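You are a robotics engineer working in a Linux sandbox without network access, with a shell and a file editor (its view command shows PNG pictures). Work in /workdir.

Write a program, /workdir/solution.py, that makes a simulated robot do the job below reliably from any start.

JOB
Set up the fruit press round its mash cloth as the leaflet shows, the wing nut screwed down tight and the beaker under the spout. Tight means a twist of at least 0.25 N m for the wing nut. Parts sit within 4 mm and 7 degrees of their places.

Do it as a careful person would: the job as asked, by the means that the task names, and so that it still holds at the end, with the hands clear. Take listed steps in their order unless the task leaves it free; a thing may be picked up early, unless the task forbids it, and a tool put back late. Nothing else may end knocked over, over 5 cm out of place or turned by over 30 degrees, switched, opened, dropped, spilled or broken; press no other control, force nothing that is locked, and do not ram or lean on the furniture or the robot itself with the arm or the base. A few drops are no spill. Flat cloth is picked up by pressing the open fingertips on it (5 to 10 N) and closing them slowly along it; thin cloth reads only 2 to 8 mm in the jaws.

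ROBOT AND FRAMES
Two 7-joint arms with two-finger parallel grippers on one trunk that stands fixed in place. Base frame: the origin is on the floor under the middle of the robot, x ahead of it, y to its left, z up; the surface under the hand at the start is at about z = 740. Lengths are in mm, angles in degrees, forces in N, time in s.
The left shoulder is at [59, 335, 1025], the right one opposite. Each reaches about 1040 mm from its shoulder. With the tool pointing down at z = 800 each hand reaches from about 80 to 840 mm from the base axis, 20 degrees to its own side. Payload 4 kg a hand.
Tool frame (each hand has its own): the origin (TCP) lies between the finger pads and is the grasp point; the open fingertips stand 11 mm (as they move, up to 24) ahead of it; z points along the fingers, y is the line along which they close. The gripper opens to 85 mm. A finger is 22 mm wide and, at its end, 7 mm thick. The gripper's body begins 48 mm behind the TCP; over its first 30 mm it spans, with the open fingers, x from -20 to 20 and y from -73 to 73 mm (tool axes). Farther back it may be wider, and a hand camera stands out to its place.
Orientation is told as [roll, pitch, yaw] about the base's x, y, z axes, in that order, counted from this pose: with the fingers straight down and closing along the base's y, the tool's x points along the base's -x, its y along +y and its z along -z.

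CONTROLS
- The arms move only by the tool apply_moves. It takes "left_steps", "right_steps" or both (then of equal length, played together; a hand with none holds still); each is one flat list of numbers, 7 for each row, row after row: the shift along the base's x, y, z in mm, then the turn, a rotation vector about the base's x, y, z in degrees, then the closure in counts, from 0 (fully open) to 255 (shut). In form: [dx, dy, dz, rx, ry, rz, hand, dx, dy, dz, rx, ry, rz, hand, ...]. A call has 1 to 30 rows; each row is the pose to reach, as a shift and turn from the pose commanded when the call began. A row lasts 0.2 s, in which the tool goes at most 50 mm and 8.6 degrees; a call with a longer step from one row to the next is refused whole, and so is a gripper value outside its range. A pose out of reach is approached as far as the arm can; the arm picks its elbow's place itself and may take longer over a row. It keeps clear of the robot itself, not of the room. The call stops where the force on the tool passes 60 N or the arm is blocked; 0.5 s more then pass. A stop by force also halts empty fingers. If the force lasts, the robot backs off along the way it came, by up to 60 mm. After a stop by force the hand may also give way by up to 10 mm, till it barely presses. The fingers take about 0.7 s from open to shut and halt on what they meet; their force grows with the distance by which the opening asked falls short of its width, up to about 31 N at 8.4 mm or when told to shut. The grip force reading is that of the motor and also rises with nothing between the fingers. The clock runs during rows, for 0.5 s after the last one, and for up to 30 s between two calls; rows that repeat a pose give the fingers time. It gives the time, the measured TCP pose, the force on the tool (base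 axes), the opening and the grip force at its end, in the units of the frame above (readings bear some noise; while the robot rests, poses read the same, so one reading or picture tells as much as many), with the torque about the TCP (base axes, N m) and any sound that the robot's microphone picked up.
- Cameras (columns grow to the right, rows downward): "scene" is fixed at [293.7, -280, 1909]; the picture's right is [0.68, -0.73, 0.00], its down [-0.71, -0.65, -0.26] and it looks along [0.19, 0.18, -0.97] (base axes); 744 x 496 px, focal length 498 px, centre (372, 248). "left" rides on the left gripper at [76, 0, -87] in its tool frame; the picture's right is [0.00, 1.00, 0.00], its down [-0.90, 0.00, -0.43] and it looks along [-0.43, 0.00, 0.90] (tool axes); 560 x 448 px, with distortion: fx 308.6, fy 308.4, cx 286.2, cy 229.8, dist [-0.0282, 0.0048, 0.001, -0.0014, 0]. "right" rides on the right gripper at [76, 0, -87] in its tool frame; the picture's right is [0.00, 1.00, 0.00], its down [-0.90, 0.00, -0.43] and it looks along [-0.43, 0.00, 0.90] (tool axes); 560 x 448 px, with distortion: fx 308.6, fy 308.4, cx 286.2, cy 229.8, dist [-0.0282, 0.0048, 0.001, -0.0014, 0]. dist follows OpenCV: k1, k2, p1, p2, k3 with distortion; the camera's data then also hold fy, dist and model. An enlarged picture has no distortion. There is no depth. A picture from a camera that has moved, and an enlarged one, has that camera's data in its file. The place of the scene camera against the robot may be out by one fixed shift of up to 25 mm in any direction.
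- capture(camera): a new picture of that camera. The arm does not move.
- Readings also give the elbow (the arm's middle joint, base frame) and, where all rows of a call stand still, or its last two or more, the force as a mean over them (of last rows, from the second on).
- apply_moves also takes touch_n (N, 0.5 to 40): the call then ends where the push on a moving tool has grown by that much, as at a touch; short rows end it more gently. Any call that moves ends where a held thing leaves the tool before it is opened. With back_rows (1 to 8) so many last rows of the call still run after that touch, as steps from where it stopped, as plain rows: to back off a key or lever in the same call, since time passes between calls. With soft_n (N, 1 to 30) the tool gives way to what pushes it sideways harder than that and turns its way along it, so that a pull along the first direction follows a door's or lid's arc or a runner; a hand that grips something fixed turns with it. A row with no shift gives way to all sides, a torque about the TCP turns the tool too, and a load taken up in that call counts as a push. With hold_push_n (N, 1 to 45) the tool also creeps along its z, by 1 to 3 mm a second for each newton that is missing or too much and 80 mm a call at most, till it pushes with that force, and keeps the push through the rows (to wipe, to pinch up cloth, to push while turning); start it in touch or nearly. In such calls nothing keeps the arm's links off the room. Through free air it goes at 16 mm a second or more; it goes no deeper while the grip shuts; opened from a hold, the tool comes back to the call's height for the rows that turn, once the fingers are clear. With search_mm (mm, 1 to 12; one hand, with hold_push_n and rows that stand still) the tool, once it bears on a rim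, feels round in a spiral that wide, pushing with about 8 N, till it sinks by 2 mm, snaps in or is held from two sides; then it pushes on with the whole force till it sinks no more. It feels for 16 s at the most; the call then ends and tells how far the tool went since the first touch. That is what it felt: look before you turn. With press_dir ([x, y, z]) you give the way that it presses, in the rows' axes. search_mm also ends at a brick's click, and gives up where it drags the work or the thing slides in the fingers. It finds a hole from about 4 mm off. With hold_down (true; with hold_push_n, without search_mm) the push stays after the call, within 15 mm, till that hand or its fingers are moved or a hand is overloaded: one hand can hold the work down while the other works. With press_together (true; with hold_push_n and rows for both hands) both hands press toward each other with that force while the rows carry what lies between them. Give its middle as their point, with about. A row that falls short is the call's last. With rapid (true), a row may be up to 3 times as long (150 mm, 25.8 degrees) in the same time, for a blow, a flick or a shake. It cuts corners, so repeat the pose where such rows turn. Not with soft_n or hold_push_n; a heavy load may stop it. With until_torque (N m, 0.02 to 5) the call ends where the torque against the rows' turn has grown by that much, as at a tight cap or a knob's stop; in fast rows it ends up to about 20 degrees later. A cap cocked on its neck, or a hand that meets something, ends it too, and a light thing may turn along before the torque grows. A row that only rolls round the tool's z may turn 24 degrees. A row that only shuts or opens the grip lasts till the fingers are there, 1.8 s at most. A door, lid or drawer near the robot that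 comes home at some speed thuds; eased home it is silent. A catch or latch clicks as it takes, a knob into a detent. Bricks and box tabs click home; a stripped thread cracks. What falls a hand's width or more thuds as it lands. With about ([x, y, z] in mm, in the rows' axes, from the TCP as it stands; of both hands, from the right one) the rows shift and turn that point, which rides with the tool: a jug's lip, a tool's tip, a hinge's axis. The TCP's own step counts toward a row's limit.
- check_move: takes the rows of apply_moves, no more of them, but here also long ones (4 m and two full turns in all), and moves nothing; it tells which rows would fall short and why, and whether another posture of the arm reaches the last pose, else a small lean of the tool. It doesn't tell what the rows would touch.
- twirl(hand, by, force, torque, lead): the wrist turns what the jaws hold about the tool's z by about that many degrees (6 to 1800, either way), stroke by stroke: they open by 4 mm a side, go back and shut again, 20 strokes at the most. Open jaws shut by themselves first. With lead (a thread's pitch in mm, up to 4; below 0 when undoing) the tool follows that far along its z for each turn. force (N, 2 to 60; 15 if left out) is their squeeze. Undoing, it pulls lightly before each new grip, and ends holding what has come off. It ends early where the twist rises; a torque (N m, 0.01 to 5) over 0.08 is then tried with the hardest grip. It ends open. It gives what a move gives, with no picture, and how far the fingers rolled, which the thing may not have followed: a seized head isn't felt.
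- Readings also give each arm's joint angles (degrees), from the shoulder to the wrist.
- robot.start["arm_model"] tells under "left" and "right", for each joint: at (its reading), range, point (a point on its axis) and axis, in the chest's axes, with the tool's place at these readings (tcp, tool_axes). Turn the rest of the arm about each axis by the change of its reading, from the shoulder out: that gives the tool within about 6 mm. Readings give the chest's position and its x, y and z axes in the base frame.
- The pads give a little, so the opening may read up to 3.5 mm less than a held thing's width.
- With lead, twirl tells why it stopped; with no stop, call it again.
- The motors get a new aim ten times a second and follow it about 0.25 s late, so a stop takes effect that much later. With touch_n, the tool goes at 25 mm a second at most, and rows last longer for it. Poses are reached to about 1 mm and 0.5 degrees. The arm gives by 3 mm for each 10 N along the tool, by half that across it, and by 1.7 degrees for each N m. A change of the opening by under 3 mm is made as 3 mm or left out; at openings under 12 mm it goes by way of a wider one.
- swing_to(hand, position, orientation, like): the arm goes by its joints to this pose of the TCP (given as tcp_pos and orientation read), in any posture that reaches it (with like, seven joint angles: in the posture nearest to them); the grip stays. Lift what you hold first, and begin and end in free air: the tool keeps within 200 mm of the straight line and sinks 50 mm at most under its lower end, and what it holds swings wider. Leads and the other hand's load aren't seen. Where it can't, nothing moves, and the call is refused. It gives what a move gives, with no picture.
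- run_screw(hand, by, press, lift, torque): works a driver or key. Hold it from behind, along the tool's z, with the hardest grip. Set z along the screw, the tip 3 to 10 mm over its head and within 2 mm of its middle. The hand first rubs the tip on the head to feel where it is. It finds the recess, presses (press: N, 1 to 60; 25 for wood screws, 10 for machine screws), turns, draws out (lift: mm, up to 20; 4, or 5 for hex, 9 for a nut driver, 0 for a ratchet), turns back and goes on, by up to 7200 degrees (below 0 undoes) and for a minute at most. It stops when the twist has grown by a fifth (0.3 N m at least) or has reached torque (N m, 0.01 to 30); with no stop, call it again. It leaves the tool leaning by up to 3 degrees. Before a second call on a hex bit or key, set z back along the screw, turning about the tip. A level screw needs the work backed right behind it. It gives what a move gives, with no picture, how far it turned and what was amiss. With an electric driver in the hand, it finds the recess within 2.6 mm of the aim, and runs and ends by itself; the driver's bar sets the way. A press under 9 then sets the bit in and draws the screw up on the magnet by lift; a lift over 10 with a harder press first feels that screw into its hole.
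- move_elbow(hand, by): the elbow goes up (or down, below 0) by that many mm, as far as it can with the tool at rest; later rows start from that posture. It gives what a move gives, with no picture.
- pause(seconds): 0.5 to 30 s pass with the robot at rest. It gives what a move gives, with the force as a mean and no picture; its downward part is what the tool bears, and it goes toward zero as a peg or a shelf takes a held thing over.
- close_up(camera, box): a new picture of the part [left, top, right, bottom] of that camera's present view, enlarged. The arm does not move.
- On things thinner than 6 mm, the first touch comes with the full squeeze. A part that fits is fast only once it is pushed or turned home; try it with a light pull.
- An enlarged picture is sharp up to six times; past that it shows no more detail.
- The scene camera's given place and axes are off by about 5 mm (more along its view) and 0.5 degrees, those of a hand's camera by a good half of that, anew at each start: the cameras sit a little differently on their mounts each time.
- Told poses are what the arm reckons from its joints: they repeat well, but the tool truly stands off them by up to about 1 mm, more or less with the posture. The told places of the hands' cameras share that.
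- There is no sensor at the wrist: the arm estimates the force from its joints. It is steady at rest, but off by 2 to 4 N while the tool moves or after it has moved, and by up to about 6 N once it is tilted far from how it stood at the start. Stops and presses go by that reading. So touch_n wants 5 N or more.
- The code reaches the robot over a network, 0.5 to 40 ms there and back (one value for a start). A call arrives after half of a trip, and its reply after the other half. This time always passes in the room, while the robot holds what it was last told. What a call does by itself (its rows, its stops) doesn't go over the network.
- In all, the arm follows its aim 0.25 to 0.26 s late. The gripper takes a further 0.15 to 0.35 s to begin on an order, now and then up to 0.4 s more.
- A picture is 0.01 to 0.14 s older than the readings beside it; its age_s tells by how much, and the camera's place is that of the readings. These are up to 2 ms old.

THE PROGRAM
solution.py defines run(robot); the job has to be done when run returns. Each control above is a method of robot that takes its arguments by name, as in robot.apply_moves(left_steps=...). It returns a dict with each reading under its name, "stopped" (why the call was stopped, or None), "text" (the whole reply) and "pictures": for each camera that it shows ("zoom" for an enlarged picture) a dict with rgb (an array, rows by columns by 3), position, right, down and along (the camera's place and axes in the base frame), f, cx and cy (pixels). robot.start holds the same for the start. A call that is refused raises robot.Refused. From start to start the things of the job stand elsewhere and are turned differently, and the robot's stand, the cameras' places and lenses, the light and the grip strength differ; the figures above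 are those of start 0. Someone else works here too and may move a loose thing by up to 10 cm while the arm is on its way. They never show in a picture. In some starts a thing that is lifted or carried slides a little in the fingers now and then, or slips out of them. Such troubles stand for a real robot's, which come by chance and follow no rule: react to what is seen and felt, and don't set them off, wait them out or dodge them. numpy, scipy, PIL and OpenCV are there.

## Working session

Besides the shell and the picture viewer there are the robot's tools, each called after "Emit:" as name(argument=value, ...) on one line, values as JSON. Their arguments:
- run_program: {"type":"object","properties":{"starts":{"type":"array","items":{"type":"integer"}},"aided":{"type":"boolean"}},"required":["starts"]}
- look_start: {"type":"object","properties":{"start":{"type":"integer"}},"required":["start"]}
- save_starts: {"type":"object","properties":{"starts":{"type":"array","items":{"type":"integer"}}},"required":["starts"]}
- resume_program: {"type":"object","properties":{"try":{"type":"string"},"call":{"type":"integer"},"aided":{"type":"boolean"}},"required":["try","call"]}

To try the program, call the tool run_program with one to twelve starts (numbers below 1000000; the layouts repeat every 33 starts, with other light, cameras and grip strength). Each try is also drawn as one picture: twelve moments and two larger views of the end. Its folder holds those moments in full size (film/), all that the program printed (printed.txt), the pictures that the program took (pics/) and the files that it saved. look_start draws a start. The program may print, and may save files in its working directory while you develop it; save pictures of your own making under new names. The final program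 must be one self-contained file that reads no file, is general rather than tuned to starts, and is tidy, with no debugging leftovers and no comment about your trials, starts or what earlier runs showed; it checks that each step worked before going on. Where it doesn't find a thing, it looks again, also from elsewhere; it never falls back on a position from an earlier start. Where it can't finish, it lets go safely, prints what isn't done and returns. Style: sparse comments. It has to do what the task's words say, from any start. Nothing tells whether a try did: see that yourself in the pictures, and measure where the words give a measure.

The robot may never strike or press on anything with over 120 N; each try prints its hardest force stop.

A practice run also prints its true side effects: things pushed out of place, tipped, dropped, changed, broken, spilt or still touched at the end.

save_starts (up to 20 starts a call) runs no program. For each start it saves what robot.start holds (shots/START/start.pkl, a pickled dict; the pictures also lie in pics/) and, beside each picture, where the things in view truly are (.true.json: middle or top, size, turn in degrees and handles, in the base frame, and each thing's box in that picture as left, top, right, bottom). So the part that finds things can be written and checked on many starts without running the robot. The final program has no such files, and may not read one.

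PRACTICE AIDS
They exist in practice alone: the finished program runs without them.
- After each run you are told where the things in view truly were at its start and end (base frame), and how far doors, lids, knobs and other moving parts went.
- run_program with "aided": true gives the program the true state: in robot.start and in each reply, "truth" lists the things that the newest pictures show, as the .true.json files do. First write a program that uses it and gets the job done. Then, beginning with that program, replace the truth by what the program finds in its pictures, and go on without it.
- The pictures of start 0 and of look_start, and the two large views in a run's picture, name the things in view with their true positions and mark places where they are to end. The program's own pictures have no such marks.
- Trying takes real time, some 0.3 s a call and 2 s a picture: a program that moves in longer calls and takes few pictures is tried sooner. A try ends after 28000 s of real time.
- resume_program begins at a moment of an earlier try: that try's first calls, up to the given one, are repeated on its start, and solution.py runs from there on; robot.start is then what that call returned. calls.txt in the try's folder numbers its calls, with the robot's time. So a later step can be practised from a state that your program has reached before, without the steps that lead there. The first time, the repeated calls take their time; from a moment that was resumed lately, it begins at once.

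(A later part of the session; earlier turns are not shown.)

```bash
cd /workdir; cat src/40_plan.py src/45_places.py
```

```text
# ---------------------------------------------------------------- grips

class Grip:
    """A way to pinch a part: the tool's pose in the part's frame."""

    def __init__(self, pose, width, cost):
        self.pose, self.width, self.cost = pose, width, cost


def pinches(frame, width, face, anchors, cost=0.0, widest=None, by_corner=False):
    """Grips that close along the frame's y on a face (x0, x1, z0, z1), leaning every way about that line.

    With widest, the pads cover no more than that of the face's top edge, evenly about its middle.
    With by_corner, a corner of the pads reaches to the anchor, as it must for a part that lies flat.
    """
    x0, x1, z0, z1 = face
    spots = np.stack(np.meshgrid(np.linspace(x0, x1, 25), [0.0], np.linspace(z0, z1, 11)), -1).reshape(-1, 3)
    pad = np.mgrid[-11:11.1:0.5, 0:1, -37:0.1:0.5].reshape(3, -1).T
    area = (x1 - x0) * (z1 - z0)
    leans, bites = (range(24, 91, 6), [0]) if by_corner else (range(-176, 180, 8), (-1, 2, 5, 8))
    for (x, z), lean, bite in itertools.product(anchors, leans, bites):
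        tip = shift(x, 0, z) @ turn(y=lean) @ turn(y=180) @ shift(-11 * by_corner, 0, bite)
        if widest:
            covered = apply(tip, pad)
            covered = covered[covered[:, 2] < z1, 0]
            if not len(covered) or np.ptp(covered) > widest or abs(lean) > 70:
                continue
            tip = shift(-(covered.min() + covered.max()) / 2) @ tip
        local = apply(inverse(tip), spots)
        held = ((np.abs(local[:, 0]) < 11) & (local[:, 2] < 0) & (local[:, 2] > -37)).mean() * area / min(area, 280)
        for flip in (0, 180) if held > (0.18 if by_corner else 0.35) else ():
            yield Grip(frame @ tip @ turn(z=flip) @ shift(z=-fingertip(width)), width,
                       cost + 3 * max(1 - held, 0) ** 2 + abs(x) / 90)


@functools.lru_cache(maxsize=None)
def grips_of(kind, toppled):
    """The usual grips, and with toppled also those that turn a part over."""
    across, along = turn(z=90), (0, 12, -12, 22, -22, 29, -29)

    def stave(k):
        return turn(z=25.2 * k) @ shift(59.9) @ across

    usual = {
        BASKET: [(stave(k), 7, (-10, 10, 70, 92), [(0, 83), (0, 91)], 0.25 * k * k, 29) for k in range(-2, 3)],
        BOARD: [(shift(NOTCH) @ across, 14, (-40, 40, 12, 25), [(x, 19) for x in along])],
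        BLOCK: [(np.eye(4), 14, (-40, 40, 1.5, 18.5), [(x, 11) for x in along]),
                (across, 80, (-7, 7, 0, 20), [(0, 10)], 2.5)],
        PLATE: [(np.eye(4), 30, (-1, 1, 9, 20), [(0, 13)])],
        NUT: [(turn(z=yaw), 27.2, (-1, 1, 2, 18), [(0, 9)], abs(yaw) / 35) for yaw in (0, 25, -25)],
        STAPLE: [(across, 30, (-3, 3, 3, 16), [(0, 9)]), (np.eye(4), 6, (-15, 15, 4, 16), [(0, 10)], 0.8)],
        BEAKER: [(np.eye(4), 50, (-1, 1, 26, 49), [(0, 33), (6, 33), (-6, 33)]),
                 (shift(y=22.4), 7, (-8, 8, 36, 52), [(0, 42)], 2.0, 29)]}
    turning = {
        BASKET: [(stave(3 * k), 7, (-10, 10, 28, 68), [(4 * k, 48)]) for k in (1, -1)],
        BLOCK: [(across, 80, (-7, 7, 0, 20), [(-5, z) for z in (9, 13, 17, 21)], 0, None, True)],
        NUT: [(shift(z=9) @ ON_EDGE, 18, (-8, 8, -13, 13), [(0, 0)]),
              (across, 79, (-4, 4, 24.5, 27), [(0, 25.7)]),
              (across, 79, (-4, 4, 24.5, 27), [(-0.5, 25.7), (-2, 25.7), (-2, 33)], 0, None, True)],
        STAPLE: [(across, 30, (-3, 3, 0, 16), [(-1.5, z) for z in (7, 9, 11, 13, 19)], 0, None, True)],
        BEAKER: [(across, 50, (-1, 1, 8, 44), [(0, 26)])]}
    families = usual[kind] + (turning.get(kind, []) if toppled else [])
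    return [grip for family in families for grip in pinches(*family)]


# ---------------------------------------------------------------- clearance and routes

ROOMY = 20.0


def clearance(side, poses, balls, things):
    """For each tool pose, how far the balls it carries and the forearm stay from the things and the table."""
    poses = np.asarray(poses)
    points = balls[:, :3] @ poses[:, :3, :3].transpose(0, 2, 1) + poses[:, None, :3, 3]
    wrist = poses[:, :3, 3] - HAND_LENGTH * poses[:, :3, 2]
    forearm = np.linspace(wrist, posture(side, poses)[4], 7, axis=1)
    points, radii = np.concatenate([points, forearm], 1), np.r_[balls[:, 3], np.full(7, 52.0)]
    x, y, z = np.moveaxis(points, 2, 0).astype(np.float32)
    gaps = np.minimum((z - radii).min(1) - TABLE, ROOMY)
    reach = (radii + ROOMY).astype(np.float32)
    for thing in things:
        corners = apply(thing.pose, thing.shape.corners).astype(np.float32)
        low, high = corners.min(0), corners.max(0)
        which, ball = np.nonzero((z < high[2] + reach) & (x > low[0] - reach) & (x < high[0] + reach)
                                 & (y > low[1] - reach) & (y < high[1] + reach))
        if len(which):
            distances = thing.shape.distance(apply(inverse(thing.pose), points[which, ball]))
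            np.minimum.at(gaps, which, distances - radii[ball] - (10 if thing.kind is LEAFLET else 0))
    return gaps


def hand_balls(gap, load=None, in_hand=None):
    balls = gripper_balls(round(min(gap, OPEN)))
    if load is None:
        return balls
    points = apply(in_hand, load.points[::max(1, len(load.points) // 250)])
    return np.r_[balls, np.c_[points, np.zeros(len(points))]]


def within_reach(side, course):
    """This course, drawn in toward the shoulder until the arm reaches it."""
    course = course.copy()
    inward = unit(SHOULDER[:2] * [1, side] - course[:2])
    while posture(side, from_course(side, course))[0][0] > 705 and course[0] > 300:
        course[:2] += 8 * inward
    return course


def plan_route(side, start, goal, balls, things, rng):
    """Courses from start to goal that keep in reach, clear of the things and well above the table."""
    ends = from_course(side, [start, goal])
    end_gaps, end_strain = clearance(side, ends, balls, things), strain(side, ends, True).max()

    def lowest(poses):
        return (poses[:, 2, :3] @ balls[:, :3].T - balls[:, 3]).min(1) + poses[:, 2, 3]

    def length(a, b):
        return np.abs((b - a) * [1, 1, 1, 1.5, 2, 2]).max(-1)

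    @functools.lru_cache(maxsize=None)
    def passable(i, j):
        poses = from_course(side, np.linspace(stops[i], stops[j], int(length(stops[i], stops[j]) / 12) + 2))
        if strain(side, poses, True).max() > max(1, end_strain + 0.02):
            return False
        away = poses[:, None, :3, 3] - ends[:, :3, 3]
        floor = (lowest(ends) - 12 + 0.8 * np.linalg.norm(away[..., :2], axis=2)).min(1)
        if (lowest(poses) < np.minimum(floor, TABLE + 100)).any():
            return False
        need = np.minimum((end_gaps - 1.5 + 0.06 * np.linalg.norm(away, axis=2)).min(1), 18)
        return all((clearance(side, poses[k::4], balls, things) >= need[k::4]).all() for k in range(min(4, len(poses))))

    def above(course, z):
        return within_reach(side, np.r_[course[:2], max(course[2], z), course[3:]])

    def somewhere():
        share = rng.choice([0, 1, rng.uniform()])
        course = start + share * (goal - start) + rng.normal(0, [1, 1, 0, 0.2, 0.08, 0.08]) * rng.uniform(0, 150)
        course[3] = np.clip(course[3], min(start[3], goal[3], 70), max(start[3], goal[3], 290))
        course[4:] *= rng.choice([1, rng.uniform()])
        return above(course, rng.uniform(850, 1180))

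    stops = [start, goal] + [above(course, z) for z in range(860, 1150, 35) for course in (start, goal)]
    for extra in (0, 40, 160):
        stops += [somewhere() for _ in range(extra)]
        costs = length(np.array(stops)[:, None], np.array(stops)) + 60
        blocked = [k for k in range(2, len(stops)) if not passable(k, k)]
        costs[blocked] = costs[:, blocked] = np.inf
        for _ in range(600):
            before = dijkstra(costs, indices=1, return_predecessors=True)[1]
            if before[0] < 0:
                break
            route = [0]
            while route[-1] != 1:
                route.append(int(before[route[-1]]))
            barred = next((leg for leg in zip(route, route[1:]) if not passable(*sorted(leg))), None)
            if barred is None:
                route = np.array(stops)[route]
                return route[np.r_[True, length(route[:-1], route[1:]) > 0.01]]
            costs[barred] = costs[barred[::-1]] = np.inf
    return None


# ---------------------------------------------------------------- choosing how to take a part and put it down

LIFT = 45.0


class Spot:
    """Where a part is to be put: poses that will do, the way in as shifts in the base frame, and what bears it."""

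    def __init__(self, poses, way_in, entry=((0, 0, 0),), place=None, support=None):
        self.poses, self.way_in = np.asarray(poses), np.asarray(way_in, float)
        self.entry = np.r_[self.way_in[-1:], entry]
        self.place, self.support = place, support
        self.support_pose = support and support.pose
        self.slack = 3.0 if support else 6.0

    def follow(self, goal):
        """One of the poses, moved as the support has moved since."""
        return self.support.pose @ inverse(self.support_pose) @ goal if self.support else goal

    def at_height(self, z):
        """The shift on the last stretch of the way in, at this height above the seat."""
        return np.array([*(np.interp(z, self.entry[::-1, 2], self.entry[::-1, k]) for k in (0, 1)), z])


def awkwardness(side, poses, shifts):
    """A cost for tool poses, also when shifted so; infinite where the arm should not try."""
    worst = np.max([strain(side, shift(*s) @ poses) for s in [(0, 0, 0), *shifts]], axis=0)
    lean = np.degrees(np.arccos(np.clip(-poses[..., 2, 2], -1, 1)))
    sight = poses[..., 2, :3] @ unit(LENS)
    cost = 1.8 * worst ** 2 + 1.5 * ramp(worst, 0.9, 1) + (lean / 55) ** 2 + 2 * ramp(-sight, -0.8, -0.3)
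    return np.where((worst < 1) & (lean < 70) & (side * poses[..., 1, 3] > -400), cost, np.inf)


def tightness(gap):
    return np.where(gap > 1.2, 1.2 * (1 - np.minimum(gap, 6) / 6) ** 2, np.inf)


def pick_opening(side, tool, width, things):
    """The opening with which to come down round a part, and a cost for how tight that is."""
    path = [raised(tool, dz) for dz in (0, 12, 25, LIFT)]
    options = [(tightness(clearance(side, path, hand_balls(width + 2 * slack), things).min()) + extra,
                min(width + 2 * slack, OPEN)) for slack, extra in ((9, 0), (4.5, 0.4))]
    return min(options)


def ways_out(tool):
    return [unit(UP - tool[:3, 2]), -tool[:3, 2], UP, unit(UP - 3 * tool[:3, 2] * [1, 1, 0])]


def way_out(side, tool, gap, things):
    """The shift that takes the open hand away from a part, and the least clearance on the way."""
    options = []
    for way in ways_out(tool):
        path = np.array([shift(*(d * way)) @ tool for d in (3, 7, 11, 15, 20, 25, 31, 42, 58)])
        if strain(side, path, True).max() < 1:
            gaps = clearance(side, path, hand_balls(gap), things)
            options.append((min(gaps.min(), 2.5) + 0.1 * np.minimum(gaps, 5).sum(), gaps.min(), 58 * way))
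    return max(options, key=lambda option: option[0])[1:] if options else (-1.0, 58 * UP)


def put_cost(side, kind, grip, pose, spot, things):
    tool = pose @ grip.pose
    corners = np.r_[spot.way_in, [[0, 0, 0]]]
    path = [shift(*s) @ tool for a, b in zip(corners, corners[1:]) for s in np.linspace(a, b, 3)]
    gap = clearance(side, path, hand_balls(grip.width), things).min()
    if gap > 1.2:
        gap = min(gap, 2.5 + way_out(side, tool, grip.width + 2 * spot.slack, things + [Thing(kind, pose)])[0],
                  clearance(side, [tool], hand_balls(grip.width + 2 * spot.slack), things)[0] + 1)
    return tightness(gap)


def best_goal(side, kind, grip, spot, things, bound=np.inf):
    """The cost of putting a part down with this grip, and the index of the best of the spot's poses."""
    return cheapest(awkwardness(side, spot.poses @ grip.pose, spot.way_in), bound,
                    lambda js: clearance(side, spot.poses[js] @ grip.pose,
                                         hand_balls(grip.width + 2 * spot.slack), things) + 1,
                    lambda j: put_cost(side, kind, grip, spot.poses[j], spot, things))


class Move:
    """A part, lying in the pose source, taken to a spot by one arm with one grip."""

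    def __init__(self, cost, thing, side, grip, source, spot):
        self.cost, self.thing, self.side, self.grip, self.source, self.spot = cost, thing, side, grip, source, spot


def choose_move(thing, spot, things, sides, bound=np.inf):
    """The best way to bring a thing to a spot in one go, or None; sides maps each arm's side to an extra cost."""
    grips = grips_of(thing.kind, thing.toppled or Thing(thing.kind, spot.poses[0]).toppled)
    poses = np.array([grip.pose for grip in grips])
    sources = thing.pose @ np.array(likenesses(thing.kind))
    others = [other for other in things if other is not thing]
    usable = np.flatnonzero(((spot.poses[:, None] @ poses)[..., 2, 2] < -0.3).any(0))
    queue = []
    for side, extra in sides.items():
        take = awkwardness(side, sources[:, None] @ poses[usable], [LIFT * UP])
        put = awkwardness(side, spot.poses[:, None] @ poses[usable], spot.way_in).min(0)
        for k in np.flatnonzero(np.isfinite(take.min(0) + put)):
            grip = grips[usable[k]]
            cost = extra + grip.cost + sum(1.5 for old in thing.bad_grips if np.abs(difference(old, grip.pose)).max() < 10)
            queue.append((cost + take[:, k].min() + put[k], cost, side, grip, take[:, k]))
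    best = None
    for least, cost, side, grip, take in sorted(queue, key=lambda entry: entry[0]):
        if least >= bound:
            break
        put, j = best_goal(side, thing.kind, grip, spot, others, bound - cost - take.min())
        if j is None:
            continue
        take, i = cheapest(take, bound - cost - put,
                           lambda js: clearance(side, sources[js] @ grip.pose, hand_balls(grip.width + 9), others),
                           lambda i: pick_opening(side, sources[i] @ grip.pose, grip.width, things)[0])
        if cost + put + take < bound:
            best = Move(cost + put + take, thing, side, grip, sources[i], spot)
            bound = best.cost - 0.1
    return best


def choose_way(thing, spots, things, sides, bound=np.inf):
    """The best move to any of these spots; the first is preferred."""
    best = None
    for spot in spots:
        best = choose_move(thing, spot, things, sides, min(bound, best.cost - 0.6 if best else np.inf)) or best
    return best


def cheapest(costs, bound, quick_gaps, full_cost):
    """The least sum under the bound of a known cost and one that is slow to find, and its index."""
    best = np.inf, None
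    hopeful = np.flatnonzero(costs < bound)
    if len(hopeful):
        for least, index in sorted(zip(costs[hopeful] + tightness(quick_gaps(hopeful)), hopeful)):
            if least >= min(bound, best[0] - 0.1):
                break
            best = min(best, (costs[index] + full_cost(index), index), key=lambda entry: entry[0])
    return best


def free_places(thing, things, count):
    """Places on the table, well apart, with room for this thing; the handiest first."""
    grid = np.mgrid[430:700:15, -540:541:15].reshape(2, -1).T
    taken = np.concatenate([apply(other.pose, other.shape.points[::3])[:, :2] for other in things if other is not thing])
    room = cKDTree(taken).query(grid)[0] - np.linalg.norm((thing.shape.corners - thing.shape.middle)[:, :2], axis=1).max()
    costs = np.linalg.norm(grid - [480, 0], axis=1) / 300 + 2 * (1 - ramp(room, 0, 50))
    places = []
    for k in np.argsort(costs):
        if room[k] > 8 and len(places) < count and all(np.linalg.norm(grid[k] - place) > 90 for place in places):
            places.append(grid[k])
    return places


def table_spots(thing, things, orientation, count):
    """Spots at which a part can wait turned like this: one for each of a few free places and each heading."""
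    poses = thing.shape.resting(orientation) @ np.array(likenesses(thing.kind))
    return [Spot(shift(*place, TABLE) @ turn(z=yaw) @ poses, [(0, 0, 40), (0, 0, 14)])
            for place in free_places(thing, things, count)
            for yaw in range(0, thing.kind.period if tilt(orientation) < 5 else 360, 30)]


def joined(spots):
    """A list with one spot that has the poses of all these, whose ways in are the same."""
    return [Spot(np.concatenate([spot.poses for spot in spots]), first.way_in, support=first.support)
            for first in spots[:1]]


def choose_detour(thing, stops, spots, things, sides, bound=np.inf):
    """The first of two moves that bring a thing to one of the spots by way of one of the stops, or None."""
    best, others = None, [other for other in things if other is not thing]
    for stop in stops:
        waiting = Thing(thing.kind, stop.poses[0])
        second = choose_way(waiting, spots, others + [waiting], dict.fromkeys(sides, 0), bound - 0.3)
        first = second and choose_move(thing, stop, things, sides, bound - second.cost)
        if first:
            best, bound = first, first.cost + second.cost - 0.2
    return best


# ---------------------------------------------------------------- the leaflet's places, in the base's frame

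class Place:
    """A part's pose in the press, its possible ways there through the air, and its way on while it slides in."""

    def __init__(self, name, kind, pose, ways_in, entry=((0, 0, 0),)):
        self.name, self.kind, self.pose = name, kind, pose
        self.ways_in, self.entry = np.array(ways_in, float), np.array(entry, float)

    def spots(self, press):
        turns = [turn(z=yaw) for yaw in range(0, 360, 15)] if self.kind is NUT else likenesses(self.kind)
        poses, axes = press.pose @ self.pose @ np.array(turns), press.pose[:3, :3].T
        return [Spot(poses, way_in @ axes, self.entry @ axes, self, press) for way_in in self.ways_in]


def pair(name, kind, pose, ways_in, entry=((0, 0, 0),)):
    """Two places opposite each other."""
    return [Place(name, kind, T @ pose, apply(T, ways_in), apply(T, entry)) for T in (turn(z=0), turn(z=180))]


LAYER = CLOTH_TOP + BATTEN_TOP - 6
NUT_SEAT = LAYER + 54
STEPS = [
    pair("basket half", BASKET, shift(z=TRAY_FLOOR), [[(out + 4, 0, 50), (out, 0, 22), (2.5, 0, 19)] for out in (30, 12)],
         [(2.5, 0, 9), (0.5, 0, 4), (0.3, 0, 0)]),
    pair("staple", STAPLE, shift(0, LUG_HOLE[1], TRAY_FLOOR + LUG_TOP), [[(0, out, 55), (0, 0, 27)] for out in (8, 0)]),
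    pair("half board", BOARD, shift(z=CLOTH_TOP), [[(out + 3, 0, 47), (out, 0, 30), (0.3, 0, 27)] for out in (25, 12)],
         [(0.3, 0, 20), (1.2, 0, 16), (1.2, 0, 7), (0.5, 0, 2)]),
    pair("lower block", BLOCK, shift(0, NOTCH, LAYER), [[(0, out, 35), (0, 0, 11)] for out in (16, 4)]),
    pair("upper block", BLOCK, shift(NOTCH, 0, LAYER + 14) @ turn(z=90), [[(out, 0, 35), (0, 0, 11)] for out in (16, 4)]),
    [Place("pressure plate", PLATE, shift(z=LAYER + 34), [[(0, 0, 62), (0, 0, 47)]])],
    [Place("wing nut", NUT, shift(z=SPINDLE_TOP - 12.5), [[(0, 0, 33), (0, 0, 18)]])],
    [Place("beaker", BEAKER, shift(*BEAKER_SPOT),
           [[(x, y, 32), (x, y, 6), (0, 0, 5)] for x, y in ((0, -19), (36, -4), (-36, -4))])]]


def misfit(place, pose):
    """How far, in mm and degrees, a part with this pose in the base's frame is from its place."""
    middle = shift(*place.kind.shape.middle)
    steps = np.array([difference(place.pose @ same @ middle, pose @ middle) for same in likenesses(place.kind)])
    if place.kind in (PLATE, NUT, BEAKER):
        steps = np.array([[*steps[0, :3], tilt(pose), 0, 0]])
    if place.kind is NUT:
        steps[:, 2] -= steps[:, 2].clip(NUT_SEAT - place.pose[2, 3], 0)
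    return min(np.linalg.norm(steps.reshape(-1, 2, 3), axis=2), key=sum)
```

```bash
cd /workdir; cat src/50_rig.py src/60_scene.py
```

```text
# ---------------------------------------------------------------- the robot's controls

TURNS_COUNT = np.array([1, 1, 1, 3, 3, 3])  # a degree weighs as much as 3 mm


class Setback(Exception):
    """Something did not go as meant; the step is begun afresh."""


class Misfit(Setback):
    """A part has been tried in its place in vain."""


class Arm:
    """One arm with its gripper and camera."""

    def __init__(self, rig, name):
        self.rig, self.name, self.side = rig, name, SIDES[name]
        self.camera = Camera()
        self.closure = 0
        self.aim = self.pose
        self.load = self.hold = self.grip = self.view = None
        self.parked = False

    def reading(self, what):
        return self.rig.readings[f"{self.name}_{what}"]

    @property
    def pose(self):
        pose = shift(*self.reading("tcp_pos"))
        pose[:3, :3] = Rotation.from_euler("xyz", self.reading("orientation"), degrees=True).as_matrix() @ DOWNWARD
        return pose

    @property
    def gap(self):
        return self.reading("finger_gap")

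    @property
    def holding(self):
        return self.load is not None and self.gap > self.grip.width - 3.5

    force = property(lambda self: np.array(self.reading("force")))  # dev

    @property
    def course(self):
        return to_course(self.side, self.pose, self.reading("joint angles")[6])

    def rows(self, poses):
        rows, last = [], np.zeros(3)
        for pose in poses:
            step = difference(self.aim, pose)
            other = step[3:] - 360 * unit(step[3:])
            last = min(step[3:], other, key=lambda r: np.linalg.norm(r - last))
            rows += [*step[:3], *last, self.closure]
        return {f"{self.name}_steps": [round(float(v), 3) for v in rows]}

    def play(self, poses, **options):
        """Runs through the poses, one a row; tells why it ended early, or None."""
        for first in range(0, len(poses), 30):
            chunk = poses[first:first + 30]
            reply = self.rig.call("apply_moves", **self.rows(chunk), **options)
            trouble = reply["stopped"] or ("out of reach" if "out of reach" in reply["text"] else None)
            self.aim = self.halted_on([self.aim] + list(chunk), trouble) if trouble else chunk[-1]
            if trouble and "left the tool" in trouble and self.load is None:
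                return self.play(self.still_ahead(poses[first:]), **options)
            if trouble:
                return trouble
        return None

    def still_ahead(self, poses):
        return poses[int(np.argmin([np.linalg.norm(difference(self.aim, pose) * TURNS_COUNT) for pose in poses])):]

    def feel(self, poses, force):
        """Like play, but ends at a touch; as the force reading may jump in free air, a touch has to come twice."""
        last = np.full(3, np.inf)
        while True:
            trouble = self.play(poses, touch_n=force)
            if not trouble or "as much as was asked" not in trouble or np.linalg.norm(self.pose[:3, 3] - last) < 3:
                return trouble
            last, poses = self.pose[:3, 3], self.still_ahead(poses)

    def take_bearing(self):
        """In free air the tool is on average where it was sent, so the readings correct the reckoned aim."""
        lag = difference(self.aim, self.pose)
        self.aim = moved(self.aim, lag * (0.3 if (np.abs(lag) < [1.6, 1.6, 1.6, 1, 1, 1]).all() else 0.8))

    @property
    def wound_up(self):
        _, lift, twist = self.reading("joint angles")[:3]
        return abs(twist) > 105 or abs(twist) > 50 and lift < 3

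    def lift_elbow(self):
        """The routes are planned for an elbow that is up."""
        sag = posture(self.side, self.pose)[4][2] - self.reading("elbow")[2]
        if sag > 25 and not self.wound_up:
            self.rig.call("move_elbow", hand=self.name, by=float(sag))
            note("elbow", round(sag), self.reading("joint angles"), difference(self.aim, self.pose), self.rig.readings["clock"])  # dev

    def ease_joints(self):
        """Frees an arm that has run into the ends of its joints."""
        last_joint = self.reading("joint angles")[6]
        if abs(last_joint) > 168:
            self.glide(self.aim @ turn(z=-25 * self.side * np.sign(last_joint)), 10)
        self.rig.call("move_elbow", hand=self.name, by=150.0)

    def unwind(self):
        """Swings into the plain posture for the present pose."""
        _, roll, bend, spin, _ = posture(self.side, self.pose)
        like = [-self.side * bearing(self.side, self.pose[:3, 3]), 25, 0, 85, roll, bend, spin]
        self.rig.call("swing_to", hand=self.name, position=self.reading("tcp_pos"),
                      orientation=self.reading("orientation"), like=[float(angle) for angle in like])
        note("unwind", self.reading("joint angles"), difference(self.aim, self.pose), self.rig.readings["clock"])  # dev
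        self.aim = self.pose

    def halted_on(self, poses, trouble):
        """After a stop the commanded pose lies on the line of the row in which it came."""
        row = re.search(r"row (\d+)", trouble)
        if row and 0 < int(row[1]) < len(poses):
            weights = TURNS_COUNT ** 2
            for k in range(int(row[1]), 0, -1):
                line = difference(poses[k - 1], poses[k])
                if line @ line > 0.01:
                    share = (difference(poses[k - 1], self.pose) * weights) @ line / ((line * weights) @ line)
                    aim = moved(poses[k - 1], share * line)
                    return aim if np.abs(difference(aim, self.pose)).max() < 3 else self.pose
        return self.pose

    def paced(self, courses, speed):
        """Rows through these courses that start and end gently."""
        poses = []
        for a, b in zip(courses, courses[1:]):
            fine = from_course(self.side, np.linspace(a, b, 9))
            steps = np.array([difference(p, q) for p, q in zip(fine, fine[1:])])
            count = 8 * max(np.linalg.norm(steps[:, :3], axis=1).max() / speed,
                            np.linalg.norm(steps[:, 3:], axis=1).max() / min(8.0, speed / 3))
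            pace = np.minimum(np.arange(1, np.ceil(count) + 3), np.arange(np.ceil(count) + 2, 0, -1)).clip(0, 3)
            while pace.sum() < 3 * count:
                pace = np.insert(pace, len(pace) // 2, min(3, pace.max() + 1))
            share = np.cumsum(pace) / pace.sum()
            poses += list(from_course(self.side, a + share[:, None] * (b - a)))
        return poses

    def glide(self, goal, speed, touch=None):
        """A short straight move; speed in mm a row."""
        step = difference(self.aim, goal)
        count = int(np.ceil(max(np.linalg.norm(step[:3]) / speed, np.linalg.norm(step[3:]) / 6, 1)))
        poses = [moved(self.aim, step * (i + 1) / count) for i in range(count)] + [goal]
        return self.feel(poses, touch) if touch else self.play(poses)

    def ask_gap(self, gap):
        """The opening that goes with the next rows."""
        self.closure = int(np.clip(round((OPEN - gap) / 0.334), 0, 255))

    def set_gap(self, gap):
        self.ask_gap(gap)
        return self.play([self.aim] * 2)

    def look(self, at=None, radius=0.0):
        """A picture of the hand's camera; enlarged round a ball if one is given."""
        if at is None:
            picture = self.rig.robot.capture(camera=self.name)["pictures"][self.name]
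        else:
            whole = self.view
            size = np.clip(2 * radius * whole.scale(at), 120, whole.height) * np.array([1.25, 1])
            corner = np.clip(whole.project(at) - size / 2, 0, [whole.width, whole.height] - size)
            box = [int(v) for v in np.r_[corner, corner + size]]
            picture = self.rig.robot.close_up(camera=self.name, box=box)["pictures"]["zoom"]
        view = View(picture, self.camera, at is not None)
        self.camera.tool_offsets.append(inverse(view.told) @ self.pose)
        view.tool = view.told @ self.camera.tool
        view.screens.append((gripper_shape(round(self.gap)), view.tool, 1.5))
        if at is None:
            self.view = view
        return view


class Rig:
    def __init__(self, robot):
        self.robot = robot
        self.readings = robot.start
        self.arms = [Arm(self, name) for name in SIDES]

    def call(self, control, **arguments):
        try:
            self.readings = getattr(self.robot, control)(**arguments)
        except self.robot.Refused as refusal:
            raise Setback(f"{control} was refused: {refusal}") from refusal
        return self.readings


# ---------------------------------------------------------------- getting about and knowing where things are

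STEADY = np.array([2.0, 2.0, 0.3, 0.06, 0.06, 0.5])
SEATED = np.array([2.0, 2.0, 2.0, 3.0, 3.0, 3.0])
LEVEL = np.array([2.0, 2.0, 0.2, 0.2, 0.2, 3.0])


class Workplace:
    """The two arms and what is known of the things on the table."""

    def __init__(self, robot):
        self.rig = Rig(robot)
        self.arms = {arm.side: arm for arm in self.rig.arms}
        self.things = [Thing(UNSEEN, shift(z=TABLE))]
        self.rng = np.random.default_rng(0)
        self.focus = None

    def of_kind(self, kind):
        return [thing for thing in self.things if thing.kind is kind]

    @property
    def base(self):
        return self.of_kind(BASE)[0]

    @property
    def assembly(self):
        return [thing for thing in self.things if thing.kind is BASE or thing.place]

    @property
    def solid_things(self):
        return [thing for thing in self.things if thing.kind is not UNSEEN]

    def on_press(self, thing):
        x, y, _ = apply(inverse(self.base.pose) @ thing.pose, thing.shape.middle)
        return abs(x) < 115 and -165 < y < 110

    def slots(self):
        return [holder.pose @ shift(x, 0, 30.3) for holder in self.of_kind(HOLDER) for x in (-32, 32)]

    def free_slots(self):
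        return [slot for slot in self.slots()
                if not any(alike(STAPLE, slot, staple.pose) for staple in self.of_kind(STAPLE))]

    def stands(self, thing):
        """Spots at which a part can wait upright."""
        if thing.kind is not STAPLE:
            return table_spots(thing, self.things, np.eye(4), 5)
        return [Spot(raised(slot, 4) @ np.array(likenesses(STAPLE)), [(0, 0, 46), (0, 0, 23)], support=holder)
                for holder in self.of_kind(HOLDER) for slot in self.free_slots()]

    def beds(self, thing):
        """Spots at which a part can wait on its side."""
        return table_spots(thing, self.things, thing.kind.bed, 3)

    def park(self, arm):
        if not arm.parked:
            self.go(arm, tool_pose((400, 570 * arm.side, 1080), 140 * arm.side))
            arm.parked = True
        if arm.wound_up:
            arm.unwind()

    def travel(self, arm, pose):
        self.park(self.arms[-arm.side])
        if arm.wound_up:
            self.park(arm)
        self.go(arm, pose)

    def go(self, arm, pose):
        balls = hand_balls(arm.gap, arm.load and arm.load.shape, arm.hold)
        obstacles = [thing for thing in self.things if thing is not arm.load]
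        route = plan_route(arm.side, arm.course, to_course(arm.side, pose), balls, obstacles, self.rng)
        if route is None:
            raise Setback("no clear way for the arm")
        arm.parked = False
        trouble = arm.play(arm.paced(route, 32 if arm.load else 45) + [pose])
        note(f"    go {arm.name} {arm.reading('joint angles')} {self.rig.readings['clock']}")  # dev
        if trouble == "out of reach":
            arm.ease_joints()
        if trouble:
            raise Setback(f"the arm was stopped: {trouble}")
        arm.lift_elbow()
        arm.take_bearing()

    def viewpoints(self, arm, target, distance, spin=180.0, slant=0.0):
        """Poses from which the hand can look at the target, those nearest this spin and slant first."""
        angles = np.array(list(itertools.product(range(0, 360, 15), range(45, 140, 9))))
        poses = np.array([viewpoint(target, distance, *pair) for pair in angles])
        strains = strain(arm.side, poses)
        spins = 180 - arm.side * posture(arm.side, poses)[3]
        costs = np.abs(spins - spin) / 50 + np.abs(np.abs(angles[:, 1] - 90) - slant) / 15 + strains ** 2
        order = [k for k in np.argsort(costs) if strains[k] < 0.85 and arm.side * poses[k, 1, 3] > -330][:40]
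        if not order:
            return []
        balls = hand_balls(OPEN, arm.load and arm.load.shape, arm.hold)
        gaps = clearance(arm.side, poses[order], balls, [thing for thing in self.things if thing is not arm.load])
        return poses[order][gaps >= ROOMY - 1]

    def look_at(self, arm, target, distance, spin=180.0, slant=0.0):
        """A list with a view of the target, empty if the arm cannot get one."""
        for pose in self.viewpoints(arm, np.asarray(target, float), distance, spin, slant)[:3]:
            try:
                self.travel(arm, pose)
                return [arm.look()]
            except Setback:
                arm.aim = arm.pose
        return []

    def table_views(self, variant=0):
        views = []
        for arm in self.arms.values():
            for x, y, spin in ((470, 440, 180), (750, 400, 130), (790, 110, 200), (470, 130, 250)):
                spin = 180 + arm.side * wrap(spin - 180 + 110 * variant, 280)
                views += self.look_at(arm, (x, arm.side * y, TABLE), 450, spin, 12 * (variant % 3))
        for view in views:
            view.learn_cast()
        return views

    def base_views(self, arms):
        return [view for arm in arms for spin in (100, 0, -100)
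                for view in self.look_at(arm, self.base.pose[:3, 3] + 110 * UP, 330, 180 + arm.side * spin, 25)]

    def missing(self, kind):
        return kind.count - len(self.of_kind(kind))

    def colours_of(self, views, thing):
        whole = [view for view in views if not view.enlarged]
        return colour_fit(whole, thing.kind, thing.pose, screens_of(self.solid_things, thing))

    def fill_slots(self, views):
        for staple in (Thing(STAPLE, slot) for slot in self.free_slots()):
            if self.missing(STAPLE) and self.colours_of(views, staple)[0] > 0.15:
                self.things.append(staple)

    def forget_moved(self, views):
        """Forgets the loose things that these views show to be gone."""
        for thing in list(self.things):
            if thing.kind in (STAPLE, *LOOSE) and not thing.place and self.colours_of(views, thing)[1] > 0.5:
                fit = 1.0 if thing.kind is STAPLE else settle(views, thing, screens_of(self.things, thing))
                if fit * self.colours_of(views, thing)[0] < 0.7 * thing.kind.least_score:
                    note(f"gone: {thing.kind.name} {thing.pose[:3, 3]} e{fit:.2f} c{self.colours_of(views, thing)}")  # dev
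                    self.things.remove(thing)

    def seek(self, kind, views, near):
        """Looks closely at the likeliest places for a missing thing; tells whether it was found."""
        screens = screens_of(self.solid_things)
        for point in stray_points(views, kind, screens, near)[:3]:
            arm = max(self.rig.arms, key=lambda arm: arm.side * point[1] - 200 * arm.parked)
            close = []
            for spin in (80, 180, 280):
                for view in self.look_at(arm, point, 180 + 1.5 * kind.shape.radius, spin, 25):
                    close += [view, arm.look(point, 45)] if kind is STAPLE else [view]
            whole = [view for view in close if not view.enlarged]
            points = [other for other in stray_points(whole, kind, screens, point)
                      if np.linalg.norm((other - point)[:2]) < 90]
            note(f"SEEK {kind.name} at {point} in {len(close)} views: {points[:2]}")  # dev
            likely = self.free_slots() if kind is STAPLE else []
            found = find_stray(close, kind, points[0], self.solid_things, likely) if points else []
            sketch(close, found, "seek")  # dev
            if found:
                self.things += found
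                note(f"FOUND {kind.name} {found[0].middle} {heading(found[0].pose):.0f} t{tilt(found[0].pose):.0f}")  # dev
                return True
        return False

    def refresh(self, views, near):
        """Brings the map of the loose things up to date; tells whether all of them are in it."""
        self.forget_moved(views)
        return all([all(self.seek(kind, views, near) for _ in range(self.missing(kind))) for kind in (*LOOSE, STAPLE)])

    def check_assembly(self, views, but=None):
        """Lets the map follow any shift of the press over the table that these views show."""
        parts = [thing for thing in self.assembly if thing is not but]
        frame = self.base.pose @ shift(z=CLOTH_TOP)
        motion, fit = refine(views, parts, STEADY, screens_of([t for t in self.things if t not in parts]), frame, 2.5)
        step = difference(frame, motion @ frame)
        note(f"  assembly {step} e{fit:.2f}")  # dev
        if fit < 0.25:
            raise Setback("the press is not where it was")
        level = moved(frame, step * [1, 1, 0, 0, 0, 1]) @ inverse(frame)
        for thing in parts:
            thing.pose = level @ thing.pose

    def find_press(self, views):
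        """Follows the press even if it has been moved a long way."""
        found, screens = Thing(BASE, self.base.pose), screens_of(self.assembly, self.base)
        fit = settle(views, found, screens)
        if fit < 0.45:
            far = Thing(BASE, self.base.pose)
            sweep_table(views, far, screens, 110, 36, 5.0)
            found = far if settle(views, far, [], reach=6) > fit else found
        motion = found.pose @ inverse(self.base.pose)
        for thing in self.assembly:
            thing.pose = motion @ thing.pose
        self.check_assembly(views)

    def inspect(self, views, thing, place):
        """Fits a part that should be in this place to the views; tells whether it is there."""
        screens, meant, options = screens_of(self.things, thing), thing.pose, []
        for thing.pose, spread, doubt in ((meant, LEVEL, 0), (meant, SEATED, 0.1 / len(views) ** 2)):
            options.append((settle(views, thing, screens, spread, 2.5) - doubt, thing.pose))
        fit, thing.pose = max(options, key=lambda option: option[0])
        distance, angle = misfit(place, inverse(self.base.pose) @ thing.pose)
        sketch(views, self.assembly + [thing], "verify")  # dev
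        note(f"VERIFY {place.name} {distance:.1f} mm {angle:.1f} deg e{options[0][0]:.2f}/{options[1][0]:.2f}")  # dev
        colours, shown = self.colours_of(views, thing)
        note(f"  colours {colours:.2f} {shown:.2f}")  # dev
        absent = thing.kind in (STAPLE, PLATE, BEAKER) and shown > 0.2 and colours < 0.2
        return fit > 0.4 and not absent and distance < 3.2 and angle < 5.5

    def look_again(self, arm, near, views, everywhere):
        """Looks round the place where something went wrong and, if need be, over the whole table."""
        views += [view for spin in (110, 250) for view in self.look_at(arm, np.r_[near[:2], TABLE], 380, spin, 18)]
        complete = self.refresh(views, near) and not everywhere
        for variant in range(2):
            complete = complete or self.refresh(self.table_views(variant + everywhere), near)

    def find_rest(self, views):
        if self.missing(LEAFLET):
            self.things += find_leaflet(views, self.solid_things)
        for kind in LOOSE:
            self.things += find(views, kind, self.missing(kind), self.solid_things)
        self.fill_slots(views)

    def survey(self):
        """Finds everything and learns how the hand cameras sit."""
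        views = []
        for variant in range(3):
            views += self.table_views(variant)
            self.things += find(views, BASE, 1, [])
            if not self.missing(BASE):
                break
        else:
            raise Setback("the press base is not in sight")
        views += self.base_views(self.rig.arms[::-1])
        calibrate(views, [self.base], 18)
        self.find_rest(views)
        calibrate(views, [thing for thing in self.solid_things if thing.kind not in (LEAFLET, STAPLE)])
        for variant in range(3):
            if any(self.missing(kind) for kind in (LEAFLET, STAPLE, *LOOSE)):
                self.find_rest(self.table_views(variant) if variant else views)
        self.things = self.solid_things
        for arm in self.arms.values():  # dev
            note(arm.name, difference(np.eye(4), arm.camera.mount))  # dev
        for thing in self.things:  # dev
            note(thing.kind.name, thing.pose[:3, 3].round(1), round(heading(thing.pose), 1), round(tilt(thing.pose), 2))  # dev
```

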